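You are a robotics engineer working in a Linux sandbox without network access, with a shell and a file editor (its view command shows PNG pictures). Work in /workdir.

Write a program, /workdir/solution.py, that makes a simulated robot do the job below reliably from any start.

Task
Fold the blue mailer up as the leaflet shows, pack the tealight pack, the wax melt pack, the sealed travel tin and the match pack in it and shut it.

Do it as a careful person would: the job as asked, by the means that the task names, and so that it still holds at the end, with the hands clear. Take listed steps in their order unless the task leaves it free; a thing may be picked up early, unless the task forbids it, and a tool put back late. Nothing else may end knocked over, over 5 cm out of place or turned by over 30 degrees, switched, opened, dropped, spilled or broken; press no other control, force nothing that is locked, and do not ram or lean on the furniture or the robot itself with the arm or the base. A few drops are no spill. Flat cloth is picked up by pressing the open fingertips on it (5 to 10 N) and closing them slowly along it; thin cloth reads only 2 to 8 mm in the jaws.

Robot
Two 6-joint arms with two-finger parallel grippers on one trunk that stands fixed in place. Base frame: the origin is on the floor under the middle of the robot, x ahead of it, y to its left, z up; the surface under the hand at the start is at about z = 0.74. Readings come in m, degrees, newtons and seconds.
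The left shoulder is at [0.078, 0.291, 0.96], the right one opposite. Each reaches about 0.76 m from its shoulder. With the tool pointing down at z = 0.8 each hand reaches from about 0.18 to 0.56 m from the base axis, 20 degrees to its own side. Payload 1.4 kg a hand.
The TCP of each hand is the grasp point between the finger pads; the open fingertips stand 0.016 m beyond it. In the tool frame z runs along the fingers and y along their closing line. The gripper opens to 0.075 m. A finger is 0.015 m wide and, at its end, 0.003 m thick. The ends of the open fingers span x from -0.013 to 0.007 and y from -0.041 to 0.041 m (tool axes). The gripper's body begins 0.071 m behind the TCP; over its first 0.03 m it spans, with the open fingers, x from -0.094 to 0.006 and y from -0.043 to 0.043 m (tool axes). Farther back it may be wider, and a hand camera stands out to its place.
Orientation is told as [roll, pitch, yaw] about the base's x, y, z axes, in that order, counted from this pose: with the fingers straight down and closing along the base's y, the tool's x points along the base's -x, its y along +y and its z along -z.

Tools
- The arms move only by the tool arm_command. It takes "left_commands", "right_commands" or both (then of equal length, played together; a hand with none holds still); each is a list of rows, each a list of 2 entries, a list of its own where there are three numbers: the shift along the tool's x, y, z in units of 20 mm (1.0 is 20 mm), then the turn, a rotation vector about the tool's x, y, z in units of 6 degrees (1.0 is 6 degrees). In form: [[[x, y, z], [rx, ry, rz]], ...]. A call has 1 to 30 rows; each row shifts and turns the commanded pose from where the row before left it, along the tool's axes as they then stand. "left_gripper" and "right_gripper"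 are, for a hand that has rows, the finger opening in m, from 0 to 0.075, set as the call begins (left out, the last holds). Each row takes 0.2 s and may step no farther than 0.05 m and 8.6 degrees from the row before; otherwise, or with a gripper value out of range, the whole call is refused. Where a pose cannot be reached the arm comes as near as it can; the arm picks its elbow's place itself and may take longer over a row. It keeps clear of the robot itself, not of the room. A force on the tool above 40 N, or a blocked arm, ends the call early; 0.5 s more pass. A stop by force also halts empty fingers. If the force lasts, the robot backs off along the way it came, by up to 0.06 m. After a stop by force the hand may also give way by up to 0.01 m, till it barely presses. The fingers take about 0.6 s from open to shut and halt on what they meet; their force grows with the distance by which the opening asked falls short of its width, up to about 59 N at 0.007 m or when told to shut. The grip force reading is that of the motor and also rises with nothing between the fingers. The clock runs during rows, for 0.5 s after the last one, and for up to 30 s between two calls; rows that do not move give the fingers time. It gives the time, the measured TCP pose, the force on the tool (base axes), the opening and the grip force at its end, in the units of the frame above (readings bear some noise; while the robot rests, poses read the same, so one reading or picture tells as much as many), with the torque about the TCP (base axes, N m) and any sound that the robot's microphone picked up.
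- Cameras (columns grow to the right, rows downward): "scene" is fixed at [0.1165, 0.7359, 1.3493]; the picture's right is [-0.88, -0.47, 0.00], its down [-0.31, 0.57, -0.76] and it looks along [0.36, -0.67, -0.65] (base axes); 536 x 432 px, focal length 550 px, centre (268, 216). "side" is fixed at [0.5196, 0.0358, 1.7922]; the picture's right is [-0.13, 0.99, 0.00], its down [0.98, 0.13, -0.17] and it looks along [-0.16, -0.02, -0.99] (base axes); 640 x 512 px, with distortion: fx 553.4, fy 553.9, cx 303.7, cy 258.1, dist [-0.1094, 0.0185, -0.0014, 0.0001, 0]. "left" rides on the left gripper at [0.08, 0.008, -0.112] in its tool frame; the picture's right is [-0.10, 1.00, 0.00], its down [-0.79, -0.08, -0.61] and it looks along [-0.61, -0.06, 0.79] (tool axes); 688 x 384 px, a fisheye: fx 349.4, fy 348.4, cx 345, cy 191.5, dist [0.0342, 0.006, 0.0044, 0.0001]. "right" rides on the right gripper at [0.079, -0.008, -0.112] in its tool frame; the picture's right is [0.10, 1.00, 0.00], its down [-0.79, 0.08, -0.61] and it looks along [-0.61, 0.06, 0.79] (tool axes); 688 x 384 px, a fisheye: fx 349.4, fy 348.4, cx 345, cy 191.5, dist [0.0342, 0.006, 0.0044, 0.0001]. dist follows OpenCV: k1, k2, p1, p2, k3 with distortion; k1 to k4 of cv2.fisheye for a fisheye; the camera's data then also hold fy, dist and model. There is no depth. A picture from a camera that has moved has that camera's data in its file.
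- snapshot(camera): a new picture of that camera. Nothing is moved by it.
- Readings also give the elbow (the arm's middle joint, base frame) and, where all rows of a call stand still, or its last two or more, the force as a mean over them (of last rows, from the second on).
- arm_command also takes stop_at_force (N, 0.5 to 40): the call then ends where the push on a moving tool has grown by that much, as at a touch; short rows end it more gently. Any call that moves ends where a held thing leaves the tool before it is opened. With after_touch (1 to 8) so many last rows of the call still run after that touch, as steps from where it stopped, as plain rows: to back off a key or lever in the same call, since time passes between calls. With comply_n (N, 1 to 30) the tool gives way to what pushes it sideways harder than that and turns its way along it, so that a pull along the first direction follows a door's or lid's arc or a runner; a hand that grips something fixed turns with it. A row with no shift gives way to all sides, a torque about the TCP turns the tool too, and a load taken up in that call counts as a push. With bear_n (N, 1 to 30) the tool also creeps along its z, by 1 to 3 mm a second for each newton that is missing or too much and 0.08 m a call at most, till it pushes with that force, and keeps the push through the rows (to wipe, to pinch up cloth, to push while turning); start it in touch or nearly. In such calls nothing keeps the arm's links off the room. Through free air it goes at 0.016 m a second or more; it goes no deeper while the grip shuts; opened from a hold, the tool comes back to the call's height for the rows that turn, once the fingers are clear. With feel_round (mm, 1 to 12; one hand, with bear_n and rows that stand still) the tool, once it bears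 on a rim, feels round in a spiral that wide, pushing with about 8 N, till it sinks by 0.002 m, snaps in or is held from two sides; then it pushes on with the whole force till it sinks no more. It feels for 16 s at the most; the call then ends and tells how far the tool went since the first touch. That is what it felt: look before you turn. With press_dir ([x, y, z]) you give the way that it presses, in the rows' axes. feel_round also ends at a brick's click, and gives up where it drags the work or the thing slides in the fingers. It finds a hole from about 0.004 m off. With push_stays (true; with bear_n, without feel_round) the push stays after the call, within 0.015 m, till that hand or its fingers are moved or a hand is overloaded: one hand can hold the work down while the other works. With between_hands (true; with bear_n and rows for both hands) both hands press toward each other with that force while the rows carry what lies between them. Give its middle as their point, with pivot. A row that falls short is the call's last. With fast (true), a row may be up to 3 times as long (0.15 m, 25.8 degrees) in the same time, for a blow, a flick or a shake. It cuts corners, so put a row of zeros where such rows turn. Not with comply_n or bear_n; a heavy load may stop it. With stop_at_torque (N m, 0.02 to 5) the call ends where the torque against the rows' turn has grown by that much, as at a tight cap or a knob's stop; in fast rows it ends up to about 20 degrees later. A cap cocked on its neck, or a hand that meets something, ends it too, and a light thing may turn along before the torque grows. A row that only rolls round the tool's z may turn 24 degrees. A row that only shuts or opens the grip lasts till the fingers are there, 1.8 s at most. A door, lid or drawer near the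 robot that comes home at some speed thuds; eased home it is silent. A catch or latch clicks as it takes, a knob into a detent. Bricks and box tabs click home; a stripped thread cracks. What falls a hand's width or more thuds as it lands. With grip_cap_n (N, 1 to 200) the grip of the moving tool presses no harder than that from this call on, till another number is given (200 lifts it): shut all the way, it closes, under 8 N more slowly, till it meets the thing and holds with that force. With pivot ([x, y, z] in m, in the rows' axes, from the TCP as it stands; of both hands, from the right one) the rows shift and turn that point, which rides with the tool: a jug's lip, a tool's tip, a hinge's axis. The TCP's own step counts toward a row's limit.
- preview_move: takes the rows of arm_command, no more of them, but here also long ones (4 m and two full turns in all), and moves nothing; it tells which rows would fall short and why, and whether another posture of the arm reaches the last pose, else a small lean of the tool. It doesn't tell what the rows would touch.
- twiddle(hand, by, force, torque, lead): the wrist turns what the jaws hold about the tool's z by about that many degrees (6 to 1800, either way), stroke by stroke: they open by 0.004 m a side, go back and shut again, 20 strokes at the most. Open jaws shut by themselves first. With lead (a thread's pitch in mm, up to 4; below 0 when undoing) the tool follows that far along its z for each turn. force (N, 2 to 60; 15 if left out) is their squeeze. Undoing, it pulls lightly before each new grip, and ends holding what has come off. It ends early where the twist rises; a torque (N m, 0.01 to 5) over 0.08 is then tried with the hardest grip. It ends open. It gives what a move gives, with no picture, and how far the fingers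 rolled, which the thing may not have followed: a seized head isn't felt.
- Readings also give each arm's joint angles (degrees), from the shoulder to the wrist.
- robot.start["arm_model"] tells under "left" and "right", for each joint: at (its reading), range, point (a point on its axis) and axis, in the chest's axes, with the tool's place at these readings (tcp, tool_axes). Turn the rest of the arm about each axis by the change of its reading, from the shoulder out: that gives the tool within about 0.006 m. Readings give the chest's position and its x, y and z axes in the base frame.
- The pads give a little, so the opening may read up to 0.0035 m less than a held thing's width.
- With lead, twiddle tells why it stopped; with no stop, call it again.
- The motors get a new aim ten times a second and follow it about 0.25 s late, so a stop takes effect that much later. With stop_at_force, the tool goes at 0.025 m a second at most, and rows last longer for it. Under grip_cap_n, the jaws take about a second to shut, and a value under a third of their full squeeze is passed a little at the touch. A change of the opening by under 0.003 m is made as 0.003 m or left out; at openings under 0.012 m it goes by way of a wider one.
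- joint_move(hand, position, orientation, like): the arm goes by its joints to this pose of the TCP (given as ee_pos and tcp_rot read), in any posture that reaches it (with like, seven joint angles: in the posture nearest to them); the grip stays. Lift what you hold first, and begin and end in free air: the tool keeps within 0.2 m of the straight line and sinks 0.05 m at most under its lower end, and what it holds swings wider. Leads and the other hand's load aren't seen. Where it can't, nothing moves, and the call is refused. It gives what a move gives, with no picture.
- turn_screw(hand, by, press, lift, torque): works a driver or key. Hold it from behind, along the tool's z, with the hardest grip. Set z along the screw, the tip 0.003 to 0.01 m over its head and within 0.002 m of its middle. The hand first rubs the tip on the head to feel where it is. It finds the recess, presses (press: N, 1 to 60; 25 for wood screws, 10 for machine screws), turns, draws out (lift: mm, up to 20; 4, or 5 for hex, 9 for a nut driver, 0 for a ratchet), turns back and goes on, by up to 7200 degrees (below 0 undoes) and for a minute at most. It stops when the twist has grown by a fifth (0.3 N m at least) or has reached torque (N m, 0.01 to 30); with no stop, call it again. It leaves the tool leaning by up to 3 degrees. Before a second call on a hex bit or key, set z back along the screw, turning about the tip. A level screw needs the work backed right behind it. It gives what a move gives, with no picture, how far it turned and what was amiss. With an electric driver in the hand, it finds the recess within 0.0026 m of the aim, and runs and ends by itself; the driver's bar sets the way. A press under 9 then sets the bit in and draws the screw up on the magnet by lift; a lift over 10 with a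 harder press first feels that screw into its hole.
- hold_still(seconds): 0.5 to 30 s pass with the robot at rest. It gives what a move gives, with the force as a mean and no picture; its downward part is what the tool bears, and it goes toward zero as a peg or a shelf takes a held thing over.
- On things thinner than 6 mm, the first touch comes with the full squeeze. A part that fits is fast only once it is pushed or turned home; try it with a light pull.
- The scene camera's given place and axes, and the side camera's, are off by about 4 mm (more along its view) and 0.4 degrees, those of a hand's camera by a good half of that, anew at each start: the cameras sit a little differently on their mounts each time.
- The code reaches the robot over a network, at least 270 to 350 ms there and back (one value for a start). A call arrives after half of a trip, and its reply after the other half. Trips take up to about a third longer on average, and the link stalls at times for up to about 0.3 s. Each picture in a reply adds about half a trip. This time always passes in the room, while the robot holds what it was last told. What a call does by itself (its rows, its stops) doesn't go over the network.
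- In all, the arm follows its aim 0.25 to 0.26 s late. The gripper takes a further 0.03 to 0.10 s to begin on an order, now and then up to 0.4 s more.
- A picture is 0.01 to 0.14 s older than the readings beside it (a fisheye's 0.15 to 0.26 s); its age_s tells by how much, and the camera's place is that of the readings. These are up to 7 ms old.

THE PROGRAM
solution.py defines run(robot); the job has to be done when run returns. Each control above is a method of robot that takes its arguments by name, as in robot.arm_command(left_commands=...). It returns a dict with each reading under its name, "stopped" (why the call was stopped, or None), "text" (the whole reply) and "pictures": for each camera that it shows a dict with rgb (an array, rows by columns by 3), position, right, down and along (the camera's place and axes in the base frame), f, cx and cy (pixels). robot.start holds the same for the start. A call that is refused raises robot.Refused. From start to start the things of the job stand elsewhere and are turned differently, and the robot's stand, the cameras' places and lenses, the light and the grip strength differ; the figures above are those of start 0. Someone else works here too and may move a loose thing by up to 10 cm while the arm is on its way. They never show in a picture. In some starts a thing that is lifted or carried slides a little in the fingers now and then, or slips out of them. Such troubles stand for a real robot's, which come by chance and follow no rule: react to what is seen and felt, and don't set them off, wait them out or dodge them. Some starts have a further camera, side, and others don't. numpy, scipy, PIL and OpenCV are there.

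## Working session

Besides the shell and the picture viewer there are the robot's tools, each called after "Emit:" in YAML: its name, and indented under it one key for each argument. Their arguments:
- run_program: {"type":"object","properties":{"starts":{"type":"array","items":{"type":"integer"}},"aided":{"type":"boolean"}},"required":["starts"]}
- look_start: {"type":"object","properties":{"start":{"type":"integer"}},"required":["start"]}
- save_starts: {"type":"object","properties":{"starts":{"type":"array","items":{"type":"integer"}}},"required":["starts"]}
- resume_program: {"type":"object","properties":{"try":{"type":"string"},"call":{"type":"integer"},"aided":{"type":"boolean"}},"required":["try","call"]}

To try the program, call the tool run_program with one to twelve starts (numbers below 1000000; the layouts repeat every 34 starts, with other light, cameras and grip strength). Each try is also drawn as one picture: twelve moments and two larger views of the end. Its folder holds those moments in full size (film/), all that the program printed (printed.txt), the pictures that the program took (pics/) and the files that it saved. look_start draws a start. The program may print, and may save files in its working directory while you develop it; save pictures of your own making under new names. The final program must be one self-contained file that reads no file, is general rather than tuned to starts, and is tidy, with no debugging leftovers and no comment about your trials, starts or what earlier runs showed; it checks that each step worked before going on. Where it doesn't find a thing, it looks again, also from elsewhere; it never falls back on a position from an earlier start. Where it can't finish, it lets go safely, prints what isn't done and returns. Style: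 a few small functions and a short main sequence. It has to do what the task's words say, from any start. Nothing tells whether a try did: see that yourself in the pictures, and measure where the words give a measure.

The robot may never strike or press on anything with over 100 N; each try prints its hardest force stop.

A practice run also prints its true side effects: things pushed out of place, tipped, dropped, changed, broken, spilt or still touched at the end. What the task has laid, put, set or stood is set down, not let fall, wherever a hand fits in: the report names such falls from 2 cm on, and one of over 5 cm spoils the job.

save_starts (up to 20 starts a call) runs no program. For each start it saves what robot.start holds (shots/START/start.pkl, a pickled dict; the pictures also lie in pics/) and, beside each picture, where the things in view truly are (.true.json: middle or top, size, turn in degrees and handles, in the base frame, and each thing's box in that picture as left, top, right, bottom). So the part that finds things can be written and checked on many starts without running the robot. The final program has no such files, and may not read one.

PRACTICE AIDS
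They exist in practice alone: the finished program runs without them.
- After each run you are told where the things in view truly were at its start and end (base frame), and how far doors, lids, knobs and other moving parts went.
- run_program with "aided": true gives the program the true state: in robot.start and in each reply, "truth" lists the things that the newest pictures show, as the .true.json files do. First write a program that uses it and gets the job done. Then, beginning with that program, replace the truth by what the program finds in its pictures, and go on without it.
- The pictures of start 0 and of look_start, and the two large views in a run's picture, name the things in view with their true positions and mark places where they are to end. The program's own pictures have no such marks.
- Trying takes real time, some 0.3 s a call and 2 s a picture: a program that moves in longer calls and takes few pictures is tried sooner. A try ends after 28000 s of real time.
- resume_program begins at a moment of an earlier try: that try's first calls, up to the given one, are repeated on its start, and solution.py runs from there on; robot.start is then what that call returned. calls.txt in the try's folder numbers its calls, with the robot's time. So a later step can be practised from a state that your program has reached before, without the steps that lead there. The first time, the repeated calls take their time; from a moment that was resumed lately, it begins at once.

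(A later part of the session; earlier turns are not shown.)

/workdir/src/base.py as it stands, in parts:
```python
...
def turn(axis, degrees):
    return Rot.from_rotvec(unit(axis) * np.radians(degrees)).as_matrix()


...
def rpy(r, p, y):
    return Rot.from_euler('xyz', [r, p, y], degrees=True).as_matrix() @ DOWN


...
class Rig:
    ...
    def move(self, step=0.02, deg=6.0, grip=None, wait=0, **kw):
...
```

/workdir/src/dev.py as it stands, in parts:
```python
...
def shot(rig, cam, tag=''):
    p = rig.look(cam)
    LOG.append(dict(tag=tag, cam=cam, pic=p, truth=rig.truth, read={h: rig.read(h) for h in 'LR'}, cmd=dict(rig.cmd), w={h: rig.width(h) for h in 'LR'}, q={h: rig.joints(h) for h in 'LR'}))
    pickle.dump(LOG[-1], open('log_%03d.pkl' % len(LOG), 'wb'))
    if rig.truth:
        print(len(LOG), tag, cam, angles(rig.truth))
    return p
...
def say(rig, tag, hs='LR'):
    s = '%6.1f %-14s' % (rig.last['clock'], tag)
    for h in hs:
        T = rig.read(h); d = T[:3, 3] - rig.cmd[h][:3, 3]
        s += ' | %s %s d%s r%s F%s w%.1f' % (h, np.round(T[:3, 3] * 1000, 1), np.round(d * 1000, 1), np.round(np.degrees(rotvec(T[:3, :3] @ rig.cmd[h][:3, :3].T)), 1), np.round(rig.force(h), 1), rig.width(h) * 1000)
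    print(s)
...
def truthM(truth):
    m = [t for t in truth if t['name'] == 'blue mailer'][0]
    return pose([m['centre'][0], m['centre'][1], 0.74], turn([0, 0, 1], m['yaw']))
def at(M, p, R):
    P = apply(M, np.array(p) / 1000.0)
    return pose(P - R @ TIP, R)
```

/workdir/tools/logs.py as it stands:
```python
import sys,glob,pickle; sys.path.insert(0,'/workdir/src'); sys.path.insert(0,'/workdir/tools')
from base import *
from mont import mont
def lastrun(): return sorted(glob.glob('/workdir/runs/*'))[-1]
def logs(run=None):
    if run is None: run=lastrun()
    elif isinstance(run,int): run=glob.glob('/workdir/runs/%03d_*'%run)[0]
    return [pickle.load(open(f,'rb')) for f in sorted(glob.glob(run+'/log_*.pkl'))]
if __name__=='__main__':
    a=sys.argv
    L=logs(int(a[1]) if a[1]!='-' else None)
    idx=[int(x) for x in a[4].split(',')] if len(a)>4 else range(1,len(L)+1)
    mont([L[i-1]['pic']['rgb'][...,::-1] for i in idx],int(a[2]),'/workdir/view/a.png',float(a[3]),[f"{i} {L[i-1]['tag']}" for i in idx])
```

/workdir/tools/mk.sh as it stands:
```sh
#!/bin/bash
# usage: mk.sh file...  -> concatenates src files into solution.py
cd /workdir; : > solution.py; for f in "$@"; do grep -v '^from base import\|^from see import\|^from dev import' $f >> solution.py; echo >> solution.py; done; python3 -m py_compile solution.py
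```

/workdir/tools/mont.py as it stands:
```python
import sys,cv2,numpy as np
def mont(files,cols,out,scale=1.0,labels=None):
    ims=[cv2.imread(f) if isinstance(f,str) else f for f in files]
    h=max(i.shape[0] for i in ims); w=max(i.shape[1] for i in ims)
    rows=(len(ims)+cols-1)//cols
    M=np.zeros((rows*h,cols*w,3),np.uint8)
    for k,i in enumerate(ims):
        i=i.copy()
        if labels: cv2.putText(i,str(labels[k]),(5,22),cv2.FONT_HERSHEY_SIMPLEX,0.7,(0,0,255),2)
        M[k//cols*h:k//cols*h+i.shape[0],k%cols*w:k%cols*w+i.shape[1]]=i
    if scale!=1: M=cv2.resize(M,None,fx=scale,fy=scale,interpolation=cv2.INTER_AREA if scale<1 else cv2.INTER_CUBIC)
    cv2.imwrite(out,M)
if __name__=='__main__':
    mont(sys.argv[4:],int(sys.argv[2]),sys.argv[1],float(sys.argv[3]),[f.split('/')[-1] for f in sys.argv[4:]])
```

Emit:
run_program:
  starts: [4]
  aided: true

```text
start 4: the program ran to its end; ended at 67 s after 34 calls; force stops 0; side effects: sampler box is still touched; picture: runs/006_start4/film.png
truly, at the start (base frame, m): blue mailer middle [0.426, 0.05, 0.741], turned -88.0 degrees; tealight pack middle [0.369, 0.321, 0.749], turned 16.0 degrees; blue mailer inside top [0.43, 0.05, 0.743], turned -88.0 degrees; wax melt pack middle [0.477, 0.34, 0.749], turned -47.0 degrees; sealed travel tin middle [0.514, -0.243, 0.75], turned -172.0 degrees; match pack middle [0.483, -0.314, 0.748], turned -15.0 degrees; blue mailer right front ear middle [0.343, -0.069, 0.741], turned to -0.0 degrees (shut 90.0, open 0.0); blue mailer left front ear middle [0.335, 0.163, 0.741], turned to -0.0 degrees (shut 90.0, open 0.0); blue mailer right inner wall middle [0.433, -0.137, 0.741], turned to 0.0 degrees (shut 90.0, open 0.0); blue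 mailer right wall top middle [0.432, -0.105, 0.741], turned to 0.0 degrees (shut 90.0, open 0.0); blue mailer right outer wall middle [0.43, -0.072, 0.741], turned to -0.0 degrees (shut 90.0, open 0.0); blue mailer front wall middle [0.338, 0.047, 0.741], turned to 0.0 degrees (shut 90.0, open 0.0); blue mailer left outer wall middle [0.421, 0.172, 0.741], turned to -0.0 degrees (shut 90.0, open 0.0); blue mailer left wall top middle [0.42, 0.205, 0.741], turned to 0.0 degrees (shut 90.0, open 0.0); blue mailer left inner wall middle [0.419, 0.237, 0.741], turned to 0.0 degrees (shut 90.0, open 0.0); blue mailer right back ear middle [0.517, -0.063, 0.741], turned to 0.0 degrees (shut 90.0, open 0.0)
truly, at the end (base frame, m): blue mailer middle [0.426, 0.05, 0.741], turned -88.0 degrees; tealight pack middle [0.369, 0.321, 0.749], turned 16.0 degrees; blue mailer inside top [0.43, 0.051, 0.743], turned -88.0 degrees; wax melt pack middle [0.477, 0.34, 0.749], turned -47.0 degrees; sealed travel tin middle [0.514, -0.243, 0.75], turned -172.0 degrees; match pack middle [0.483, -0.314, 0.748], turned -15.0 degrees; blue mailer right inner wall middle [0.433, -0.136, 0.743], turned to 1.1 degrees (shut 90.0, open 0.0); blue mailer left outer wall middle [0.421, 0.173, 0.742], turned to 0.0 degrees (shut 90.0, open 0.0); blue mailer right wall top middle [0.432, -0.104, 0.742], turned to 1.3 degrees (shut 90.0, open 0.0); blue mailer back wall middle [0.514, 0.054, 0.741], turned to -0.0 degrees (shut 90.0, open 0.0); blue mailer front wall middle [0.338, 0.047, 0.742], turned to 0.0 degrees (shut 90.0, open 0.0); blue mailer left wall top middle [0.42, 0.205, 0.742], turned to -0.0 degrees (shut 90.0, open 0.0); blue mailer left back ear middle [0.508, 0.17, 0.742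], turned to 0.0 degrees (shut 90.0, open 0.0); blue mailer left front ear middle [0.335, 0.163, 0.742], turned to 0.0 degrees (shut 90.0, open 0.0); blue mailer right outer wall middle [0.431, -0.072, 0.742], turned to 0.4 degrees (shut 90.0, open 0.0); blue mailer left inner wall middle [0.419, 0.237, 0.742], turned to -0.0 degrees (shut 90.0, open 0.0)
truly, parts that move: blue mailer right front ear turns from 90 (shut) to 0 (open) degrees: -0 at the start, -0 to -0 on the way, 0 at the end; blue mailer left front ear turns from 90 (shut) to 0 (open) degrees: -0 at the start, -0 to -0 on the way, 0 at the end; blue mailer right inner wall turns from 90 (shut) to 0 (open) degrees: 0 at the start, 0 to 2.9 on the way, 1.1 at the end; blue mailer right wall top turns from 90 (shut) to 0 (open) degrees: 0 at the start, 0 to 3.3 on the way, 1.3 at the end; blue mailer right outer wall turns from 90 (shut) to 0 (open) degrees: -0 at the start, -0 to 5.6 on the way, 0.4 at the end; blue mailer front wall turns from 90 (shut) to 0 (open) degrees: 0 at the start, 0 to 0 on the way, 0 at the end; blue mailer left outer wall turns from 90 (shut) to 0 (open) degrees: -0 at the start, -0 to -0 on the way, 0 at the end; blue mailer left wall top turns from 90 (shut) to 0 (open) degrees: 0 at the start, 0 to 0 on the way, -0 at the end
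-0.4 -0.1  1.2] w74.9
  12.7 in             | R [ 433.  -124.4  760.4] d[ -0.6 -18.7   1.1] r[-2.8  0.1 -0.4] F[-3.4 -5.4  0.8] w74.9
1 10 in right M[0.426, 0.05, 0.741] y-88.0 t0 riw=0 rwt=0 row=0 low=0 bw=0 fw=0 lwt=0 rbe=0 lbe=0 rfe=0
  17.3 up             | R [ 433.  -123.3  779.2] d[ -0.6 -17.6  -8.1] r[-2.8  0.3 -0.2] F[-1.  -3.2 -1.4] w74.9
2 10 up right M[0.426, 0.05, 0.741] y-88.0 t0 riw=2 rwt=3 row=5 low=0 bw=0 fw=0 lwt=0 lbe=0 rbe=0 lfe=0
3 10 out right M[0.426, 0.05, 0.741] y-88.0 t0 riw=0 rwt=0 low=0 row=0 bw=0 fw=0 lwt=0 lbe=0 lfe=0 rbe=0
  24.6 down           | R [ 436.1 -149.4  769.9] d[ 1.1 -1.3  5. ] r[-0.2 -0.4 -0.1] F[-1.2 -0.3  3.6] w74.9
  27.9 in             | R [ 434.4 -128.5  768.3] d[  0.8 -18.4   3.4] r[-2.7 -0.2 -0.7] F[-4.5 -5.2  3.4] w74.9
4 20 in right M[0.426, 0.05, 0.741] y-88.0 t0 riw=0 rwt=0 row=0 low=0 bw=0 fw=0 lwt=0 lbe=0 rbe=0 lfe=0
  32.5 up             | R [ 434.3 -127.3  784.3] d[  0.7 -17.2  -8.6] r[-3.1  0.  -0.4] F[ 0.4 -3.3 -2. ] w74.9
5 20 up right M[0.426, 0.05, 0.741] y-88.0 t0 riw=2 rwt=3 row=5 low=0 bw=0 fw=0 lwt=0 lbe=0 lfe=0 rbe=0
6 20 out right M[0.426, 0.05, 0.741] y-88.0 t0 riw=0 low=0 rwt=0 bw=0 row=0 fw=0 lwt=0 lbe=0 lfe=0 rbe=0
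  40.0 down           | R [ 436.2 -156.9  779.5] d[ 1.2 -0.6  7.9] r[-0.2 -0.2 -0.1] F[-1.8 -0.1  3.9] w74.9
  43.3 in             | R [ 439.8 -136.3  777.9] d[  6.2 -18.    6.3] r[-3.4 -0.6 -1.4] F[-0.6 -4.9  5.4] w74.9
7 35 in right M[0.426, 0.05, 0.741] y-88.0 t0 riw=0 rwt=0 row=0 low=0 bw=0 fw=0 lwt=0 lbe=0 lfe=0 rbe=0
  47.9 up             | R [ 438.8 -134.8  788.3] d[  5.2 -16.5 -11.3] r[-3.2 -0.8 -1.1] F[ 1.2 -2.8 -2.6] w74.9
8 35 up right M[0.426, 0.05, 0.741] y-88.0 t0 riw=1 rwt=2 low=0 row=4 bw=0 fw=0 lwt=0 lbe=0 lfe=0 rbe=0
9 35 out right M[0.426, 0.05, 0.741] y-88.0 t0 riw=1 low=0 rwt=0 bw=0 fw=0 lwt=0 lbe=0 row=0 lfe=0 liw=0
  55.5 down           | R [ 435.5 -166.9  786.5] d[ 0.5 -0.9 10.5] r[-0.1  0.3 -0.1] F[-1.1 -0.6  4.8] w74.9
  58.7 in             | R [ 442.9 -148.1  786.2] d[  9.3 -20.1  10.2] r[-1.3  0.3 -2.6] F[ 3.  -9.3  6.6] w74.9
10 50 in right M[0.426, 0.05, 0.741] y-88.0 t0 riw=0 rwt=0 low=0 row=0 bw=0 fw=0 lwt=0 lbe=0 lfe=0 rbe=0
  63.4 up             | R [ 442.  -146.7  792.7] d[  8.4 -18.7 -11.3] r[-3.3 -0.7 -1.6] F[ 3.2 -5.5 -1.8] w74.9
11 50 up right M[0.426, 0.05, 0.741] y-88.0 t0 riw=0 rwt=1 low=0 row=2 bw=0 fw=0 lwt=0 lbe=0 lfe=0 rbe=0
12 50 out right M[0.426, 0.05, 0.741] y-88.0 t0 riw=1 low=0 rwt=1 bw=0 fw=0 lwt=0 lbe=0 lfe=0 row=0 liw=0
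```

```bash
cd /workdir; python3 tools/logs.py - 3 0.7
```

```text
(no output)
```

View /workdir/view/a.png

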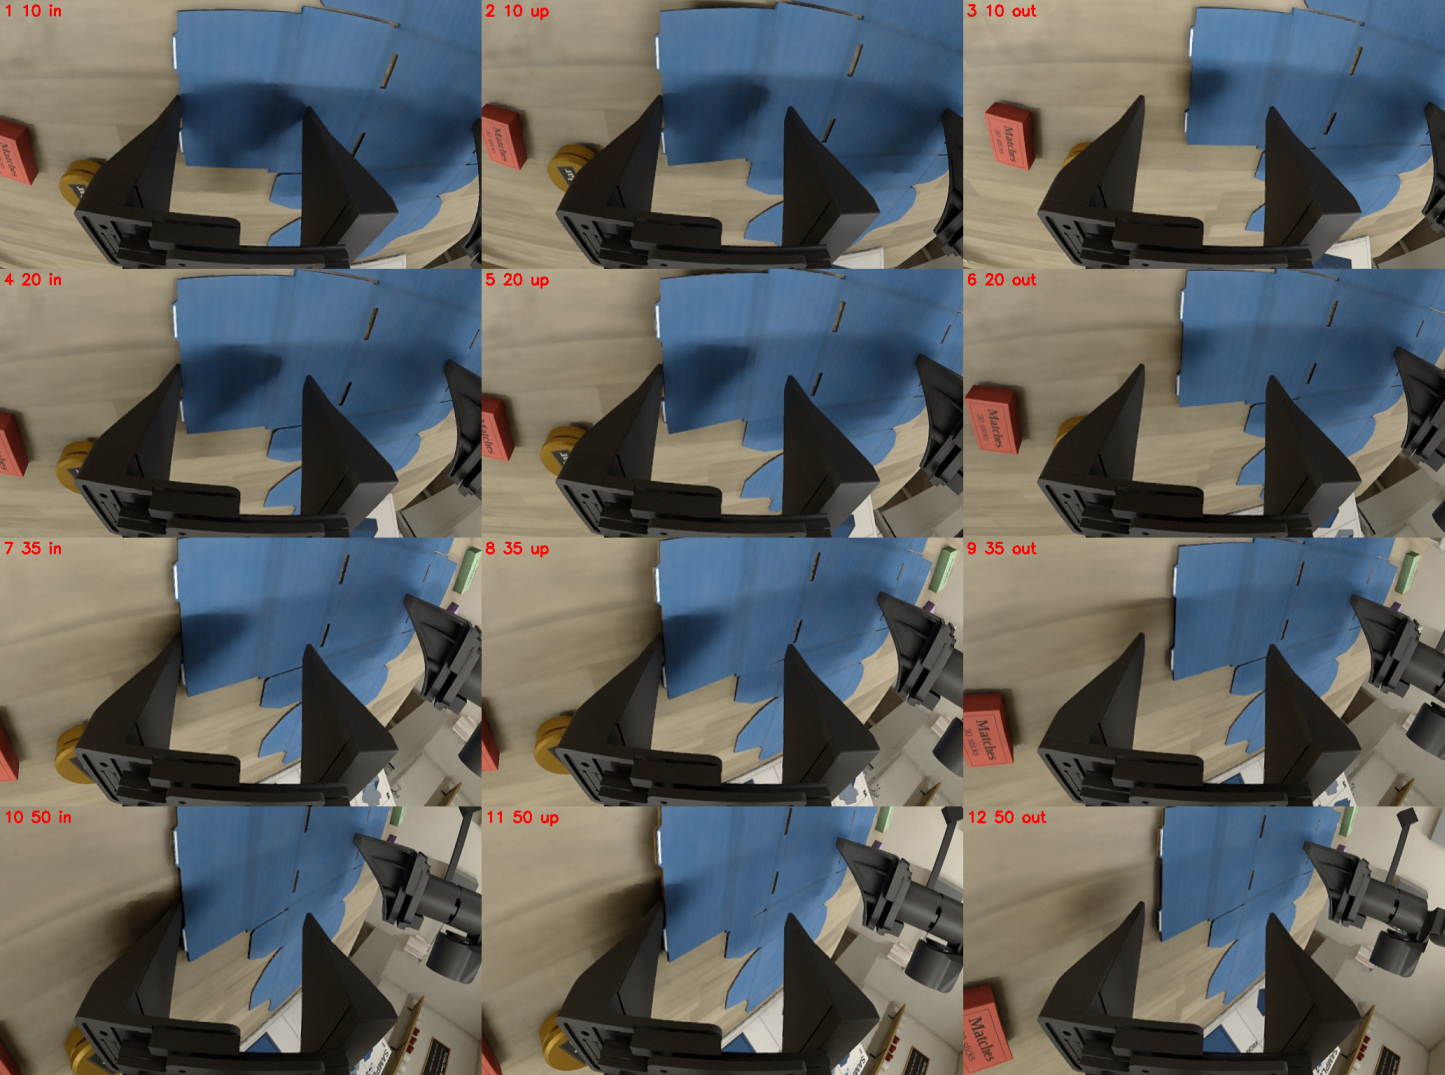

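```bash
cd /workdir; cat > src/e4.py <<'E'
def run(robot):
    rig = Rig(robot)
    M = truthM(robot.start['truth'])
    RL = rpy(-25,0,0)
    def fa(p, R, w=0.075):
        T = at(M, p, R); T[:3,3] += R[:,1]*w/2; return T
    RR = turn([0,1,0],-20) @ rpy(0,0,-90) if False else None
    RR = turn([0,1,0],-20) @ rpy(0,0,90)
    def fb(p, R=RR, w=0.075):
        T = at(M, p, R); T[:3,3] -= R[:,1]*w/2; return T
    rig.move(L=at(M,[-80,30,40],RL), R=fb([50,-135,60]), grip={'L':0}, wait=2)
    rig.move(L=at(M,[-80,30,-20],RL), R=fb([50,-135,-3]), step=0.007, wait=1); say(rig,'down')
    rig.move(R=fb([50,-102,-3]), step=0.004, wait=1); say(rig,'in','R')
    shot(rig,'right','in')
    def arc(a,r): return fb([50,-59-r*np.cos(np.radians(a)), r*np.sin(np.radians(a))])
    rig.move(R=[arc(a,43) for a in range(10,61,10)], step=0.004, wait=1); say(rig,'60','R')
    shot(rig,'right','60')
    prev=60
    for top in [60,90,120,150]:
        rig.move(R=[arc(a,43) for a in range(prev,top+1,10)], step=0.005, wait=1); say(rig,'%d'%top,'R')
        shot(rig,'right','%d'%top)
        rig.move(R=[arc(a,43) for a in range(top,14,-10)], step=0.008, wait=1)
        shot(rig,'right','%d back'%top)
        prev=20
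    robot.hold_still(seconds=10)
    shot(rig,'right','10 s')
    robot.hold_still(seconds=20)
    shot(rig,'right','30 s')
    shot(rig,'scene')
E
tools/mk.sh src/base.py src/dev.py src/e4.py
```

```text
(no output)
```

Emit:
run_program:
  starts: [4]
  aided: true

```text
start 4: the program ran to its end; ended at 82 s after 27 calls; force stops 0; side effects: sampler box is still touched; picture: runs/007_start4/film.png
truly, at the start (base frame, m): blue mailer middle [0.426, 0.05, 0.741], turned -88.0 degrees; tealight pack middle [0.369, 0.321, 0.749], turned 16.0 degrees; blue mailer inside top [0.43, 0.05, 0.743], turned -88.0 degrees; wax melt pack middle [0.477, 0.34, 0.749], turned -47.0 degrees; sealed travel tin middle [0.514, -0.243, 0.75], turned -172.0 degrees; match pack middle [0.483, -0.314, 0.748], turned -15.0 degrees; blue mailer right front ear middle [0.343, -0.069, 0.741], turned to -0.0 degrees (shut 90.0, open 0.0); blue mailer left front ear middle [0.335, 0.163, 0.741], turned to -0.0 degrees (shut 90.0, open 0.0); blue mailer right inner wall middle [0.433, -0.137, 0.741], turned to 0.0 degrees (shut 90.0, open 0.0); blue mailer right wall top middle [0.432, -0.105, 0.741], turned to 0.0 degrees (shut 90.0, open 0.0); blue mailer right outer wall middle [0.43, -0.072, 0.741], turned to -0.0 degrees (shut 90.0, open 0.0); blue mailer front wall middle [0.338, 0.047, 0.741], turned to 0.0 degrees (shut 90.0, open 0.0); blue mailer left outer wall middle [0.421, 0.172, 0.741], turned to -0.0 degrees (shut 90.0, open 0.0); blue mailer left wall top middle [0.42, 0.205, 0.741], turned to 0.0 degrees (shut 90.0, open 0.0); blue mailer left inner wall middle [0.419, 0.237, 0.741], turned to 0.0 degrees (shut 90.0, open 0.0); blue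 mailer right back ear middle [0.517, -0.063, 0.741], turned to 0.0 degrees (shut 90.0, open 0.0)
truly, at the end (base frame, m): blue mailer middle [0.432, 0.047, 0.741], turned -85.0 degrees; tealight pack middle [0.369, 0.321, 0.749], turned 16.0 degrees; blue mailer inside top [0.436, 0.048, 0.743], turned -85.0 degrees; wax melt pack middle [0.477, 0.34, 0.749], turned -47.0 degrees; sealed travel tin middle [0.514, -0.243, 0.75], turned -172.0 degrees; match pack middle [0.483, -0.314, 0.748], turned -15.0 degrees; blue mailer left outer wall middle [0.421, 0.169, 0.741], turned to 0.0 degrees (shut 90.0, open 0.0); blue mailer front wall middle [0.345, 0.039, 0.742], turned to -0.0 degrees (shut 90.0, open 0.0); blue mailer left back ear middle [0.508, 0.171, 0.742], turned to 0.0 degrees (shut 90.0, open 0.0); blue mailer left wall top middle [0.418, 0.202, 0.742], turned to -0.0 degrees (shut 90.0, open 0.0); blue mailer right front ear middle [0.357, -0.076, 0.742], turned to 0.0 degrees (shut 90.0, open 0.0); blue mailer back wall middle [0.52, 0.056, 0.741], turned to 0.0 degrees (shut 90.0, open 0.0); blue mailer left inner wall middle [0.415, 0.233, 0.742], turned to -0.0 degrees (shut 90.0, open 0.0); blue mailer right outer wall middle [0.444, -0.074, 0.742], turned to -0.0 degrees (shut 90.0, open 0.0); blue mailer left front ear middle [0.335, 0.155, 0.742], turned to 0.0 degrees (shut 90.0, open 0.0); blue mailer right wall top middle [0.447, -0.107, 0.742], turned to 0.0 degrees (shut 90.0, open 0.0)
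truly, parts that move: blue mailer right front ear turns from 90 (shut) to 0 (open) degrees: -0 at the start, -0 to -0 on the way, 0 at the end; blue mailer left front ear turns from 90 (shut) to 0 (open) degrees: -0 at the start, -0 to -0 on the way, 0 at the end; blue mailer right inner wall turns from 90 (shut) to 0 (open) degrees: 0 at the start, 0 to 0 on the way, 0 at the end; blue mailer right wall top turns from 90 (shut) to 0 (open) degrees: 0 at the start, 0 to 0 on the way, 0 at the end; blue mailer right outer wall turns from 90 (shut) to 0 (open) degrees: -0 at the start, -0 to -0 on the way, -0 at the end; blue mailer front wall turns from 90 (shut) to 0 (open) degrees: 0 at the start, 0 to 0 on the way, -0 at the end; blue mailer left outer wall turns from 90 (shut) to 0 (open) degrees: -0 at the start, -0 to -0 on the way, 0 at the end; blue mailer left wall top turns from 90 (shut) to 0 (open) degrees: 0 at the start, 0 to 0 on the way, -0 at the end
   7.2 down           | L [454.3 136.8 758.5] d[ 0.1 -1.  24. ] r[-1.  -0.   0.3] F[-4.3  2.5  8.8] w0.0 | R [323.   -1.8 768. ] d[0.4 1.9 3.1] r[ 0.4 -0.1 -0.2] F[0.7 0.6 2.1] w74.9
  10.1 in             | R [344.   -4.8 766.6] d[-11.6  -2.3   1.7] r[-0.6  1.8  0.4] F[-2.8 -1.3  2. ] w74.9
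1 in right M[0.43, 0.049, 0.741] y-86.0 t0 low=0 fw=0 lbe=0 rfe=0 lwt=0 bw=0 liw=0 row=0 lfe=0 rwt=0
  14.3 60             | R [372.7  -0.6 800.4] d[-4.4  1.2 -4.7] r[0.4 0.5 0. ] F[-0.4 -0.1 -0.8] w74.9
2 60 right M[0.432, 0.048, 0.741] y-85.0 t0 low=0 lbe=0 fw=0 lwt=0 rfe=0 bw=0 liw=0 row=0 lfe=0 rwt=0
  16.1 60             | R [372.8  -0.6 800.5] d[-4.3  1.2 -4.6] r[0.4 0.5 0. ] F[-0.3 -0.3 -0.6] w74.9
3 60 right M[0.432, 0.048, 0.741] y-85.0 t0 low=0 lbe=0 fw=0 lwt=0 rfe=0 bw=0 liw=0 row=0 lfe=0 rwt=0
4 60 back right M[0.432, 0.048, 0.741] y-85.0 t0 low=0 fw=0 lbe=0 lwt=0 rfe=0 bw=0 liw=0 row=0 lfe=0 rwt=0
  23.3 90             | R [397.9  -1.3 812.3] d[-0.6 -0.3  1.4] r[ 0.1 -0.7 -0.2] F[-2.2 -2.9  0.3] w74.9
5 90 right M[0.432, 0.048, 0.741] y-85.0 t0 low=0 lbe=0 lwt=0 fw=0 bw=0 liw=0 row=0 rfe=0 lfe=0 rwt=0
6 90 back right M[0.432, 0.048, 0.741] y-85.0 t0 low=0 fw=0 lbe=0 lwt=0 rfe=0 bw=0 liw=0 row=0 lfe=0 rwt=0
  32.4 120            | R [419.3  -0.9 807.1] d[-0.7 -0.6  2. ] r[-0.  -0.7 -0.2] F[-1.7 -1.7  0. ] w74.9
7 120 right M[0.432, 0.048, 0.741] y-85.0 t0 low=0 lbe=0 lwt=0 bw=0 row=0 fw=0 liw=0 rfe=0 lfe=0 rwt=0
8 120 back right M[0.432, 0.048, 0.741] y-85.0 t0 low=0 fw=0 lbe=0 lwt=0 rfe=0 bw=0 liw=0 row=0 lfe=0 rwt=0
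  43.2 150            | R [434.4  -1.6 791.6] d[-1.4 -1.9  2.2] r[-0.3 -0.5 -0.3] F[-2.4 -1.4  0.9] w74.9
9 150 right M[0.432, 0.048, 0.741] y-85.0 t0 low=0 lbe=0 lwt=0 row=0 bw=0 liw=0 fw=0 rwt=0 rfe=0 lfe=0
10 150 back right M[0.432, 0.048, 0.741] y-85.0 t0 low=0 fw=0 lbe=0 lwt=0 rfe=0 bw=0 liw=0 row=0 lfe=0 rwt=0
11 10 s right M[0.432, 0.048, 0.741] y-85.0 t0 low=0 fw=0 lbe=0 lwt=0 rfe=0 bw=0 liw=0 row=0 lfe=0 rwt=0
12 30 s right M[0.432, 0.047, 0.741] y-85.0 t0 low=0 fw=0 lbe=0 lwt=0 rfe=0 bw=0 liw=0 row=0 lfe=0 rwt=0
13  scene M[0.432, 0.047, 0.741] y-85.0 t0 low=0 fw=0 lbe=0 lwt=0 rfe=0 bw=0 liw=0 row=0 lfe=0 rwt=0
```

```bash
cd /workdir; python3 tools/logs.py - 4 0.6
```

```text
(no output)
```

View /workdir/view/a.png

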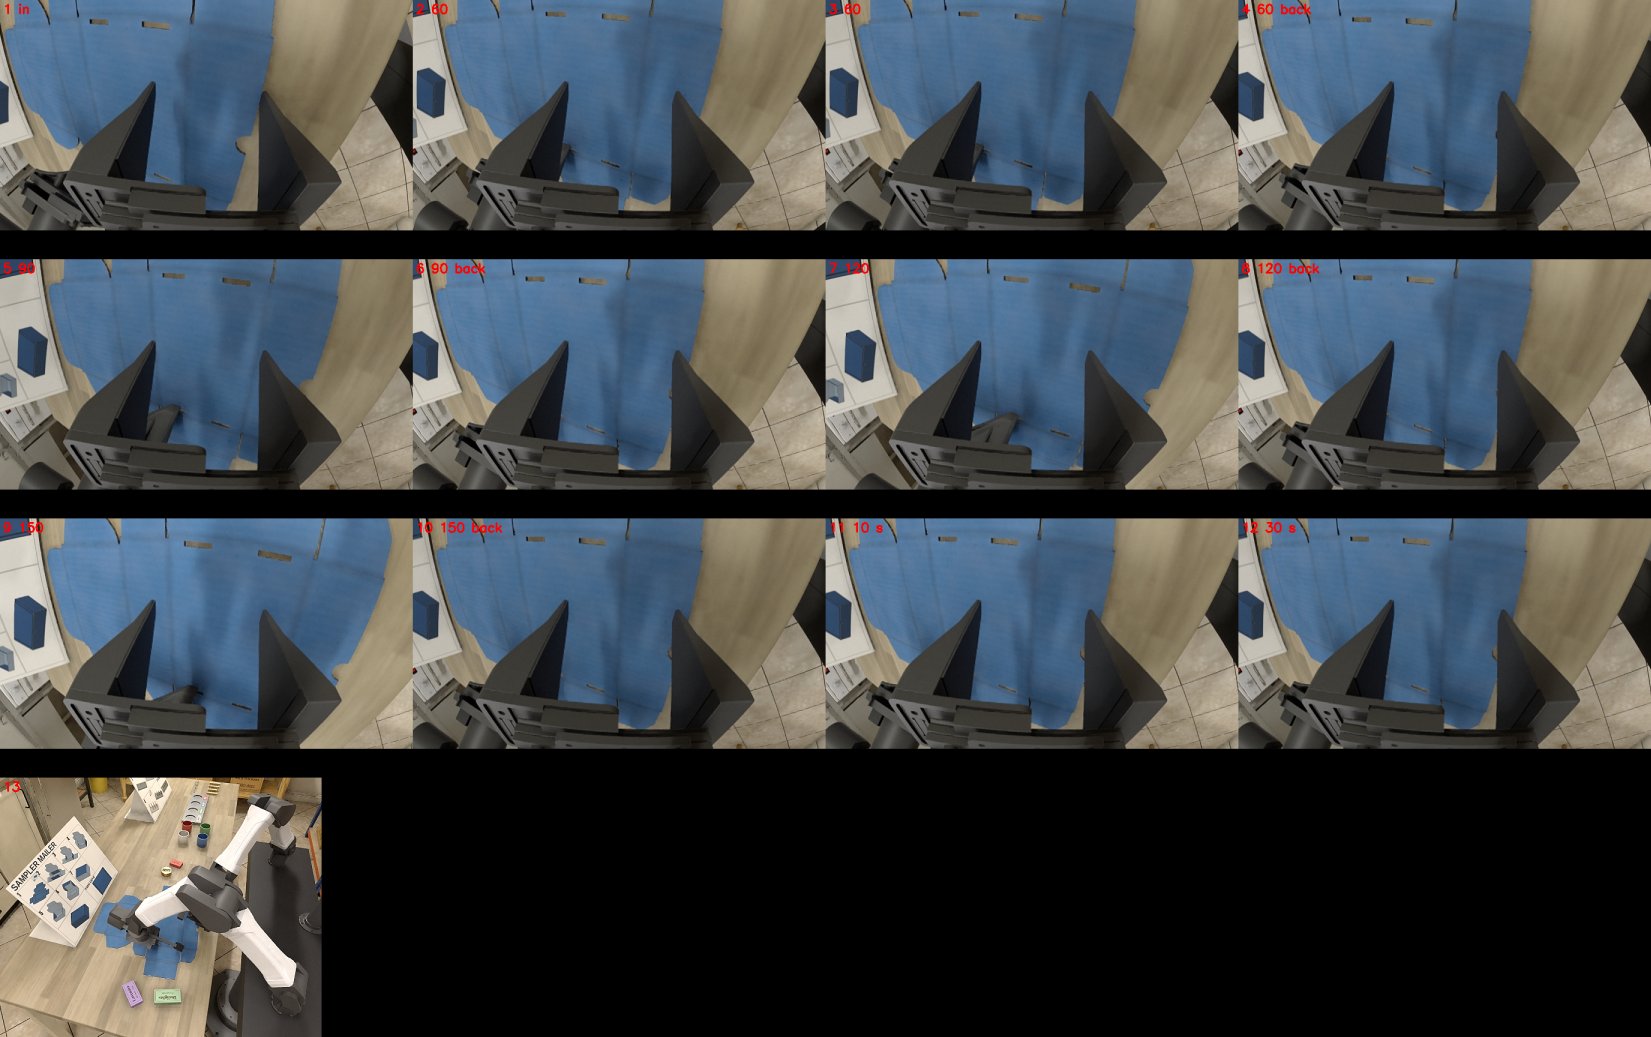

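```bash
cd /workdir; cat > src/e4.py <<'E'
def run(robot):
    rig = Rig(robot)
    M = truthM(robot.start['truth'])
    RL = turn([1,0,0],-35) @ rpy(0,0,-90)
    RR = turn([0,1,0],-15) @ turn([1,0,0],25) @ rpy(0,0,90)
    def fb(p, R=RR, w=0.075):
        T = at(M, p, R); T[:3,3] -= R[:,1]*w/2; return T
    rig.move(L=at(M,[-30,10,40],RL), R=fb([40,-135,60]), wait=2)
    rig.move(L=at(M,[-30,10,-30],RL), R=fb([40,-135,-6]), step=0.007, wait=1); say(rig,'down')
    rig.move(R=fb([40,-92,-3]), step=0.004, wait=1); say(rig,'in','R')
    shot(rig,'right','in')
    def arc(a,r): return fb([40,-59-r*np.cos(np.radians(a)), r*np.sin(np.radians(a))])
    rig.move(R=[fb([40,-92,15]), arc(45,40),arc(60,40)], step=0.003, wait=1); say(rig,'60','R')
    shot(rig,'right','60')
    prev=60
    for top in [60,90,120,150]:
        rig.move(R=[arc(a,43) for a in range(prev,top+1,10)], step=0.005, wait=1); say(rig,'%d'%top,'R')
        shot(rig,'right','%d'%top)
        rig.move(R=[arc(a,43) for a in range(top,14,-10)], step=0.008, wait=1)
        shot(rig,'right','%d back'%top)
        prev=20
    robot.hold_still(seconds=10)
    shot(rig,'right','10 s')
    robot.hold_still(seconds=20)
    shot(rig,'right','30 s')
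E
sed -i 's/            o.append(.%s=%d. % (/            if abs(t["now"]) >= 1.5: o.append("%s=%d" % (/' src/dev.py; grep -n "o.append" src/dev.py
tools/mk.sh src/base.py src/dev.py src/e4.py
```

```text
17:            if abs(t["now"]) >= 1.5: o.append("%s=%d" % (''.join(w[0] for w in t['name'].split()[2:]), t['now']))
```

Emit:
run_program:
  starts: [4]
  aided: true

```text
start 4: the program ran to its end; ended at 82 s after 26 calls; force stops 0; side effects: sampler box is still touched; picture: runs/008_start4/film.png
truly, at the start (base frame, m): blue mailer middle [0.426, 0.05, 0.741], turned -88.0 degrees; tealight pack middle [0.369, 0.321, 0.749], turned 16.0 degrees; blue mailer inside top [0.43, 0.05, 0.743], turned -88.0 degrees; wax melt pack middle [0.477, 0.34, 0.749], turned -47.0 degrees; sealed travel tin middle [0.514, -0.243, 0.75], turned -172.0 degrees; match pack middle [0.483, -0.314, 0.748], turned -15.0 degrees; blue mailer right front ear middle [0.343, -0.069, 0.741], turned to -0.0 degrees (shut 90.0, open 0.0); blue mailer left front ear middle [0.335, 0.163, 0.741], turned to -0.0 degrees (shut 90.0, open 0.0); blue mailer right inner wall middle [0.433, -0.137, 0.741], turned to 0.0 degrees (shut 90.0, open 0.0); blue mailer right wall top middle [0.432, -0.105, 0.741], turned to 0.0 degrees (shut 90.0, open 0.0); blue mailer right outer wall middle [0.43, -0.072, 0.741], turned to -0.0 degrees (shut 90.0, open 0.0); blue mailer front wall middle [0.338, 0.047, 0.741], turned to 0.0 degrees (shut 90.0, open 0.0); blue mailer left outer wall middle [0.421, 0.172, 0.741], turned to -0.0 degrees (shut 90.0, open 0.0); blue mailer left wall top middle [0.42, 0.205, 0.741], turned to 0.0 degrees (shut 90.0, open 0.0); blue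 mailer left inner wall middle [0.419, 0.237, 0.741], turned to 0.0 degrees (shut 90.0, open 0.0); blue mailer right back ear middle [0.517, -0.063, 0.741], turned to 0.0 degrees (shut 90.0, open 0.0)
truly, at the end (base frame, m): blue mailer middle [0.434, 0.048, 0.741], turned -88.0 degrees; tealight pack middle [0.369, 0.321, 0.749], turned 16.0 degrees; blue mailer inside top [0.438, 0.048, 0.743], turned -88.0 degrees; wax melt pack middle [0.477, 0.34, 0.749], turned -47.0 degrees; sealed travel tin middle [0.514, -0.243, 0.75], turned -172.0 degrees; match pack middle [0.483, -0.314, 0.748], turned -15.0 degrees; blue mailer front wall middle [0.347, 0.044, 0.742], turned to 0.1 degrees (shut 90.0, open 0.0); blue mailer back wall middle [0.522, 0.051, 0.741], turned to -0.0 degrees (shut 90.0, open 0.0); blue mailer right front ear middle [0.352, -0.072, 0.742], turned to 0.0 degrees (shut 90.0, open 0.0); blue mailer left outer wall middle [0.43, 0.17, 0.742], turned to 0.0 degrees (shut 90.0, open 0.0); blue mailer left back ear middle [0.516, 0.167, 0.742], turned to 0.0 degrees (shut 90.0, open 0.0); blue mailer right outer wall middle [0.439, -0.075, 0.742], turned to 0.1 degrees (shut 90.0, open 0.0); blue mailer left wall top middle [0.428, 0.202, 0.742], turned to -0.0 degrees (shut 90.0, open 0.0); blue mailer left front ear middle [0.343, 0.16, 0.742], turned to 0.0 degrees (shut 90.0, open 0.0); blue mailer right wall top middle [0.44, -0.107, 0.742], turned to -0.0 degrees (shut 90.0, open 0.0); blue mailer left inner wall middle [0.427, 0.234, 0.742], turned to -0.0 degrees (shut 90.0, open 0.0)
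truly, parts that move: blue mailer right front ear turns from 90 (shut) to 0 (open) degrees: -0 at the start, -0 to -0 on the way, 0 at the end; blue mailer left front ear turns from 90 (shut) to 0 (open) degrees: -0 at the start, -0 to -0 on the way, 0 at the end; blue mailer right inner wall turns from 90 (shut) to 0 (open) degrees: 0 at the start, 0 to 0 on the way, 0 at the end; blue mailer right wall top turns from 90 (shut) to 0 (open) degrees: 0 at the start, 0 to 0 on the way, -0 at the end; blue mailer right outer wall turns from 90 (shut) to 0 (open) degrees: -0 at the start, -0 to 0.1 on the way, 0.1 at the end; blue mailer front wall turns from 90 (shut) to 0 (open) degrees: 0 at the start, 0 to 0.1 on the way, 0.1 at the end; blue mailer left outer wall turns from 90 (shut) to 0 (open) degrees: -0 at the start, -0 to -0 on the way, 0 at the end; blue mailer left wall top turns from 90 (shut) to 0 (open) degrees: 0 at the start, 0 to 0 on the way, -0 at the end
   7.6 down           | L [436.6  89.1 756.1] d[ 1.7  0.4 32.4] r[-2.9  1.8  1.5] F[-4.6  8.5 16.4] w74.9 | R [337.3  10.  779.8] d[12.5 10.5 21.7] r[ 2.7 -3.2 -0.9] F[-3.8 -5.1  8.5] w74.9
  10.8 in             | R [355.1   7.2 785. ] d[-12.7   6.2  23.9] r[ 1.  -0.4  2.9] F[-16.7 -12.9  16.9] w73.7
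1 in right M[0.433, 0.053, 0.741] y-88.0 t0
  15.5 60             | R [378.3   2.4 799.3] d[-2.5  1.   0.5] r[0.5 0.1 0.1] F[-0.5 -0.1  0.5] w74.9
2 60 right M[0.434, 0.049, 0.741] y-88.0 t0
  17.2 60             | R [377.5   1.8 799.4] d[-1.8  0.4 -2. ] r[0.3 0.4 0.2] F[-0.7  0.4 -0.9] w74.9
3 60 right M[0.434, 0.049, 0.741] y-88.0 t0
4 60 back right M[0.434, 0.049, 0.741] y-88.0 t0
  24.5 90             | R [401.    1.7 808.7] d[ 0.2 -0.4  1.6] r[ 0.1 -0.5 -0.3] F[-1.3 -0.9  0.1] w74.9
5 90 right M[0.434, 0.049, 0.741] y-88.0 t0
6 90 back right M[0.434, 0.049, 0.741] y-88.0 t0
  33.6 120            | R [422.1   2.2 802.9] d[-0.2 -0.7  1.5] r[ 0.1 -0.5 -0.3] F[-1.9 -0.6  0.1] w74.9
7 120 right M[0.434, 0.048, 0.741] y-88.0 t0
8 120 back right M[0.434, 0.048, 0.741] y-88.0 t0
  44.6 150            | R [439.4   3.8 798. ] d[ 1.4  0.4 12.4] r[ 0.7 -0.8  0. ] F[-6.2 -4.8  4.3] w74.9
9 150 right M[0.434, 0.048, 0.741] y-88.0 t0
10 150 back right M[0.434, 0.048, 0.741] y-88.0 t0
11 10 s right M[0.434, 0.048, 0.741] y-88.0 t0
12 30 s right M[0.434, 0.048, 0.741] y-88.0 t0
```

```bash
cd /workdir; python3 tools/logs.py - 4 0.55
```

```text
(no output)
```

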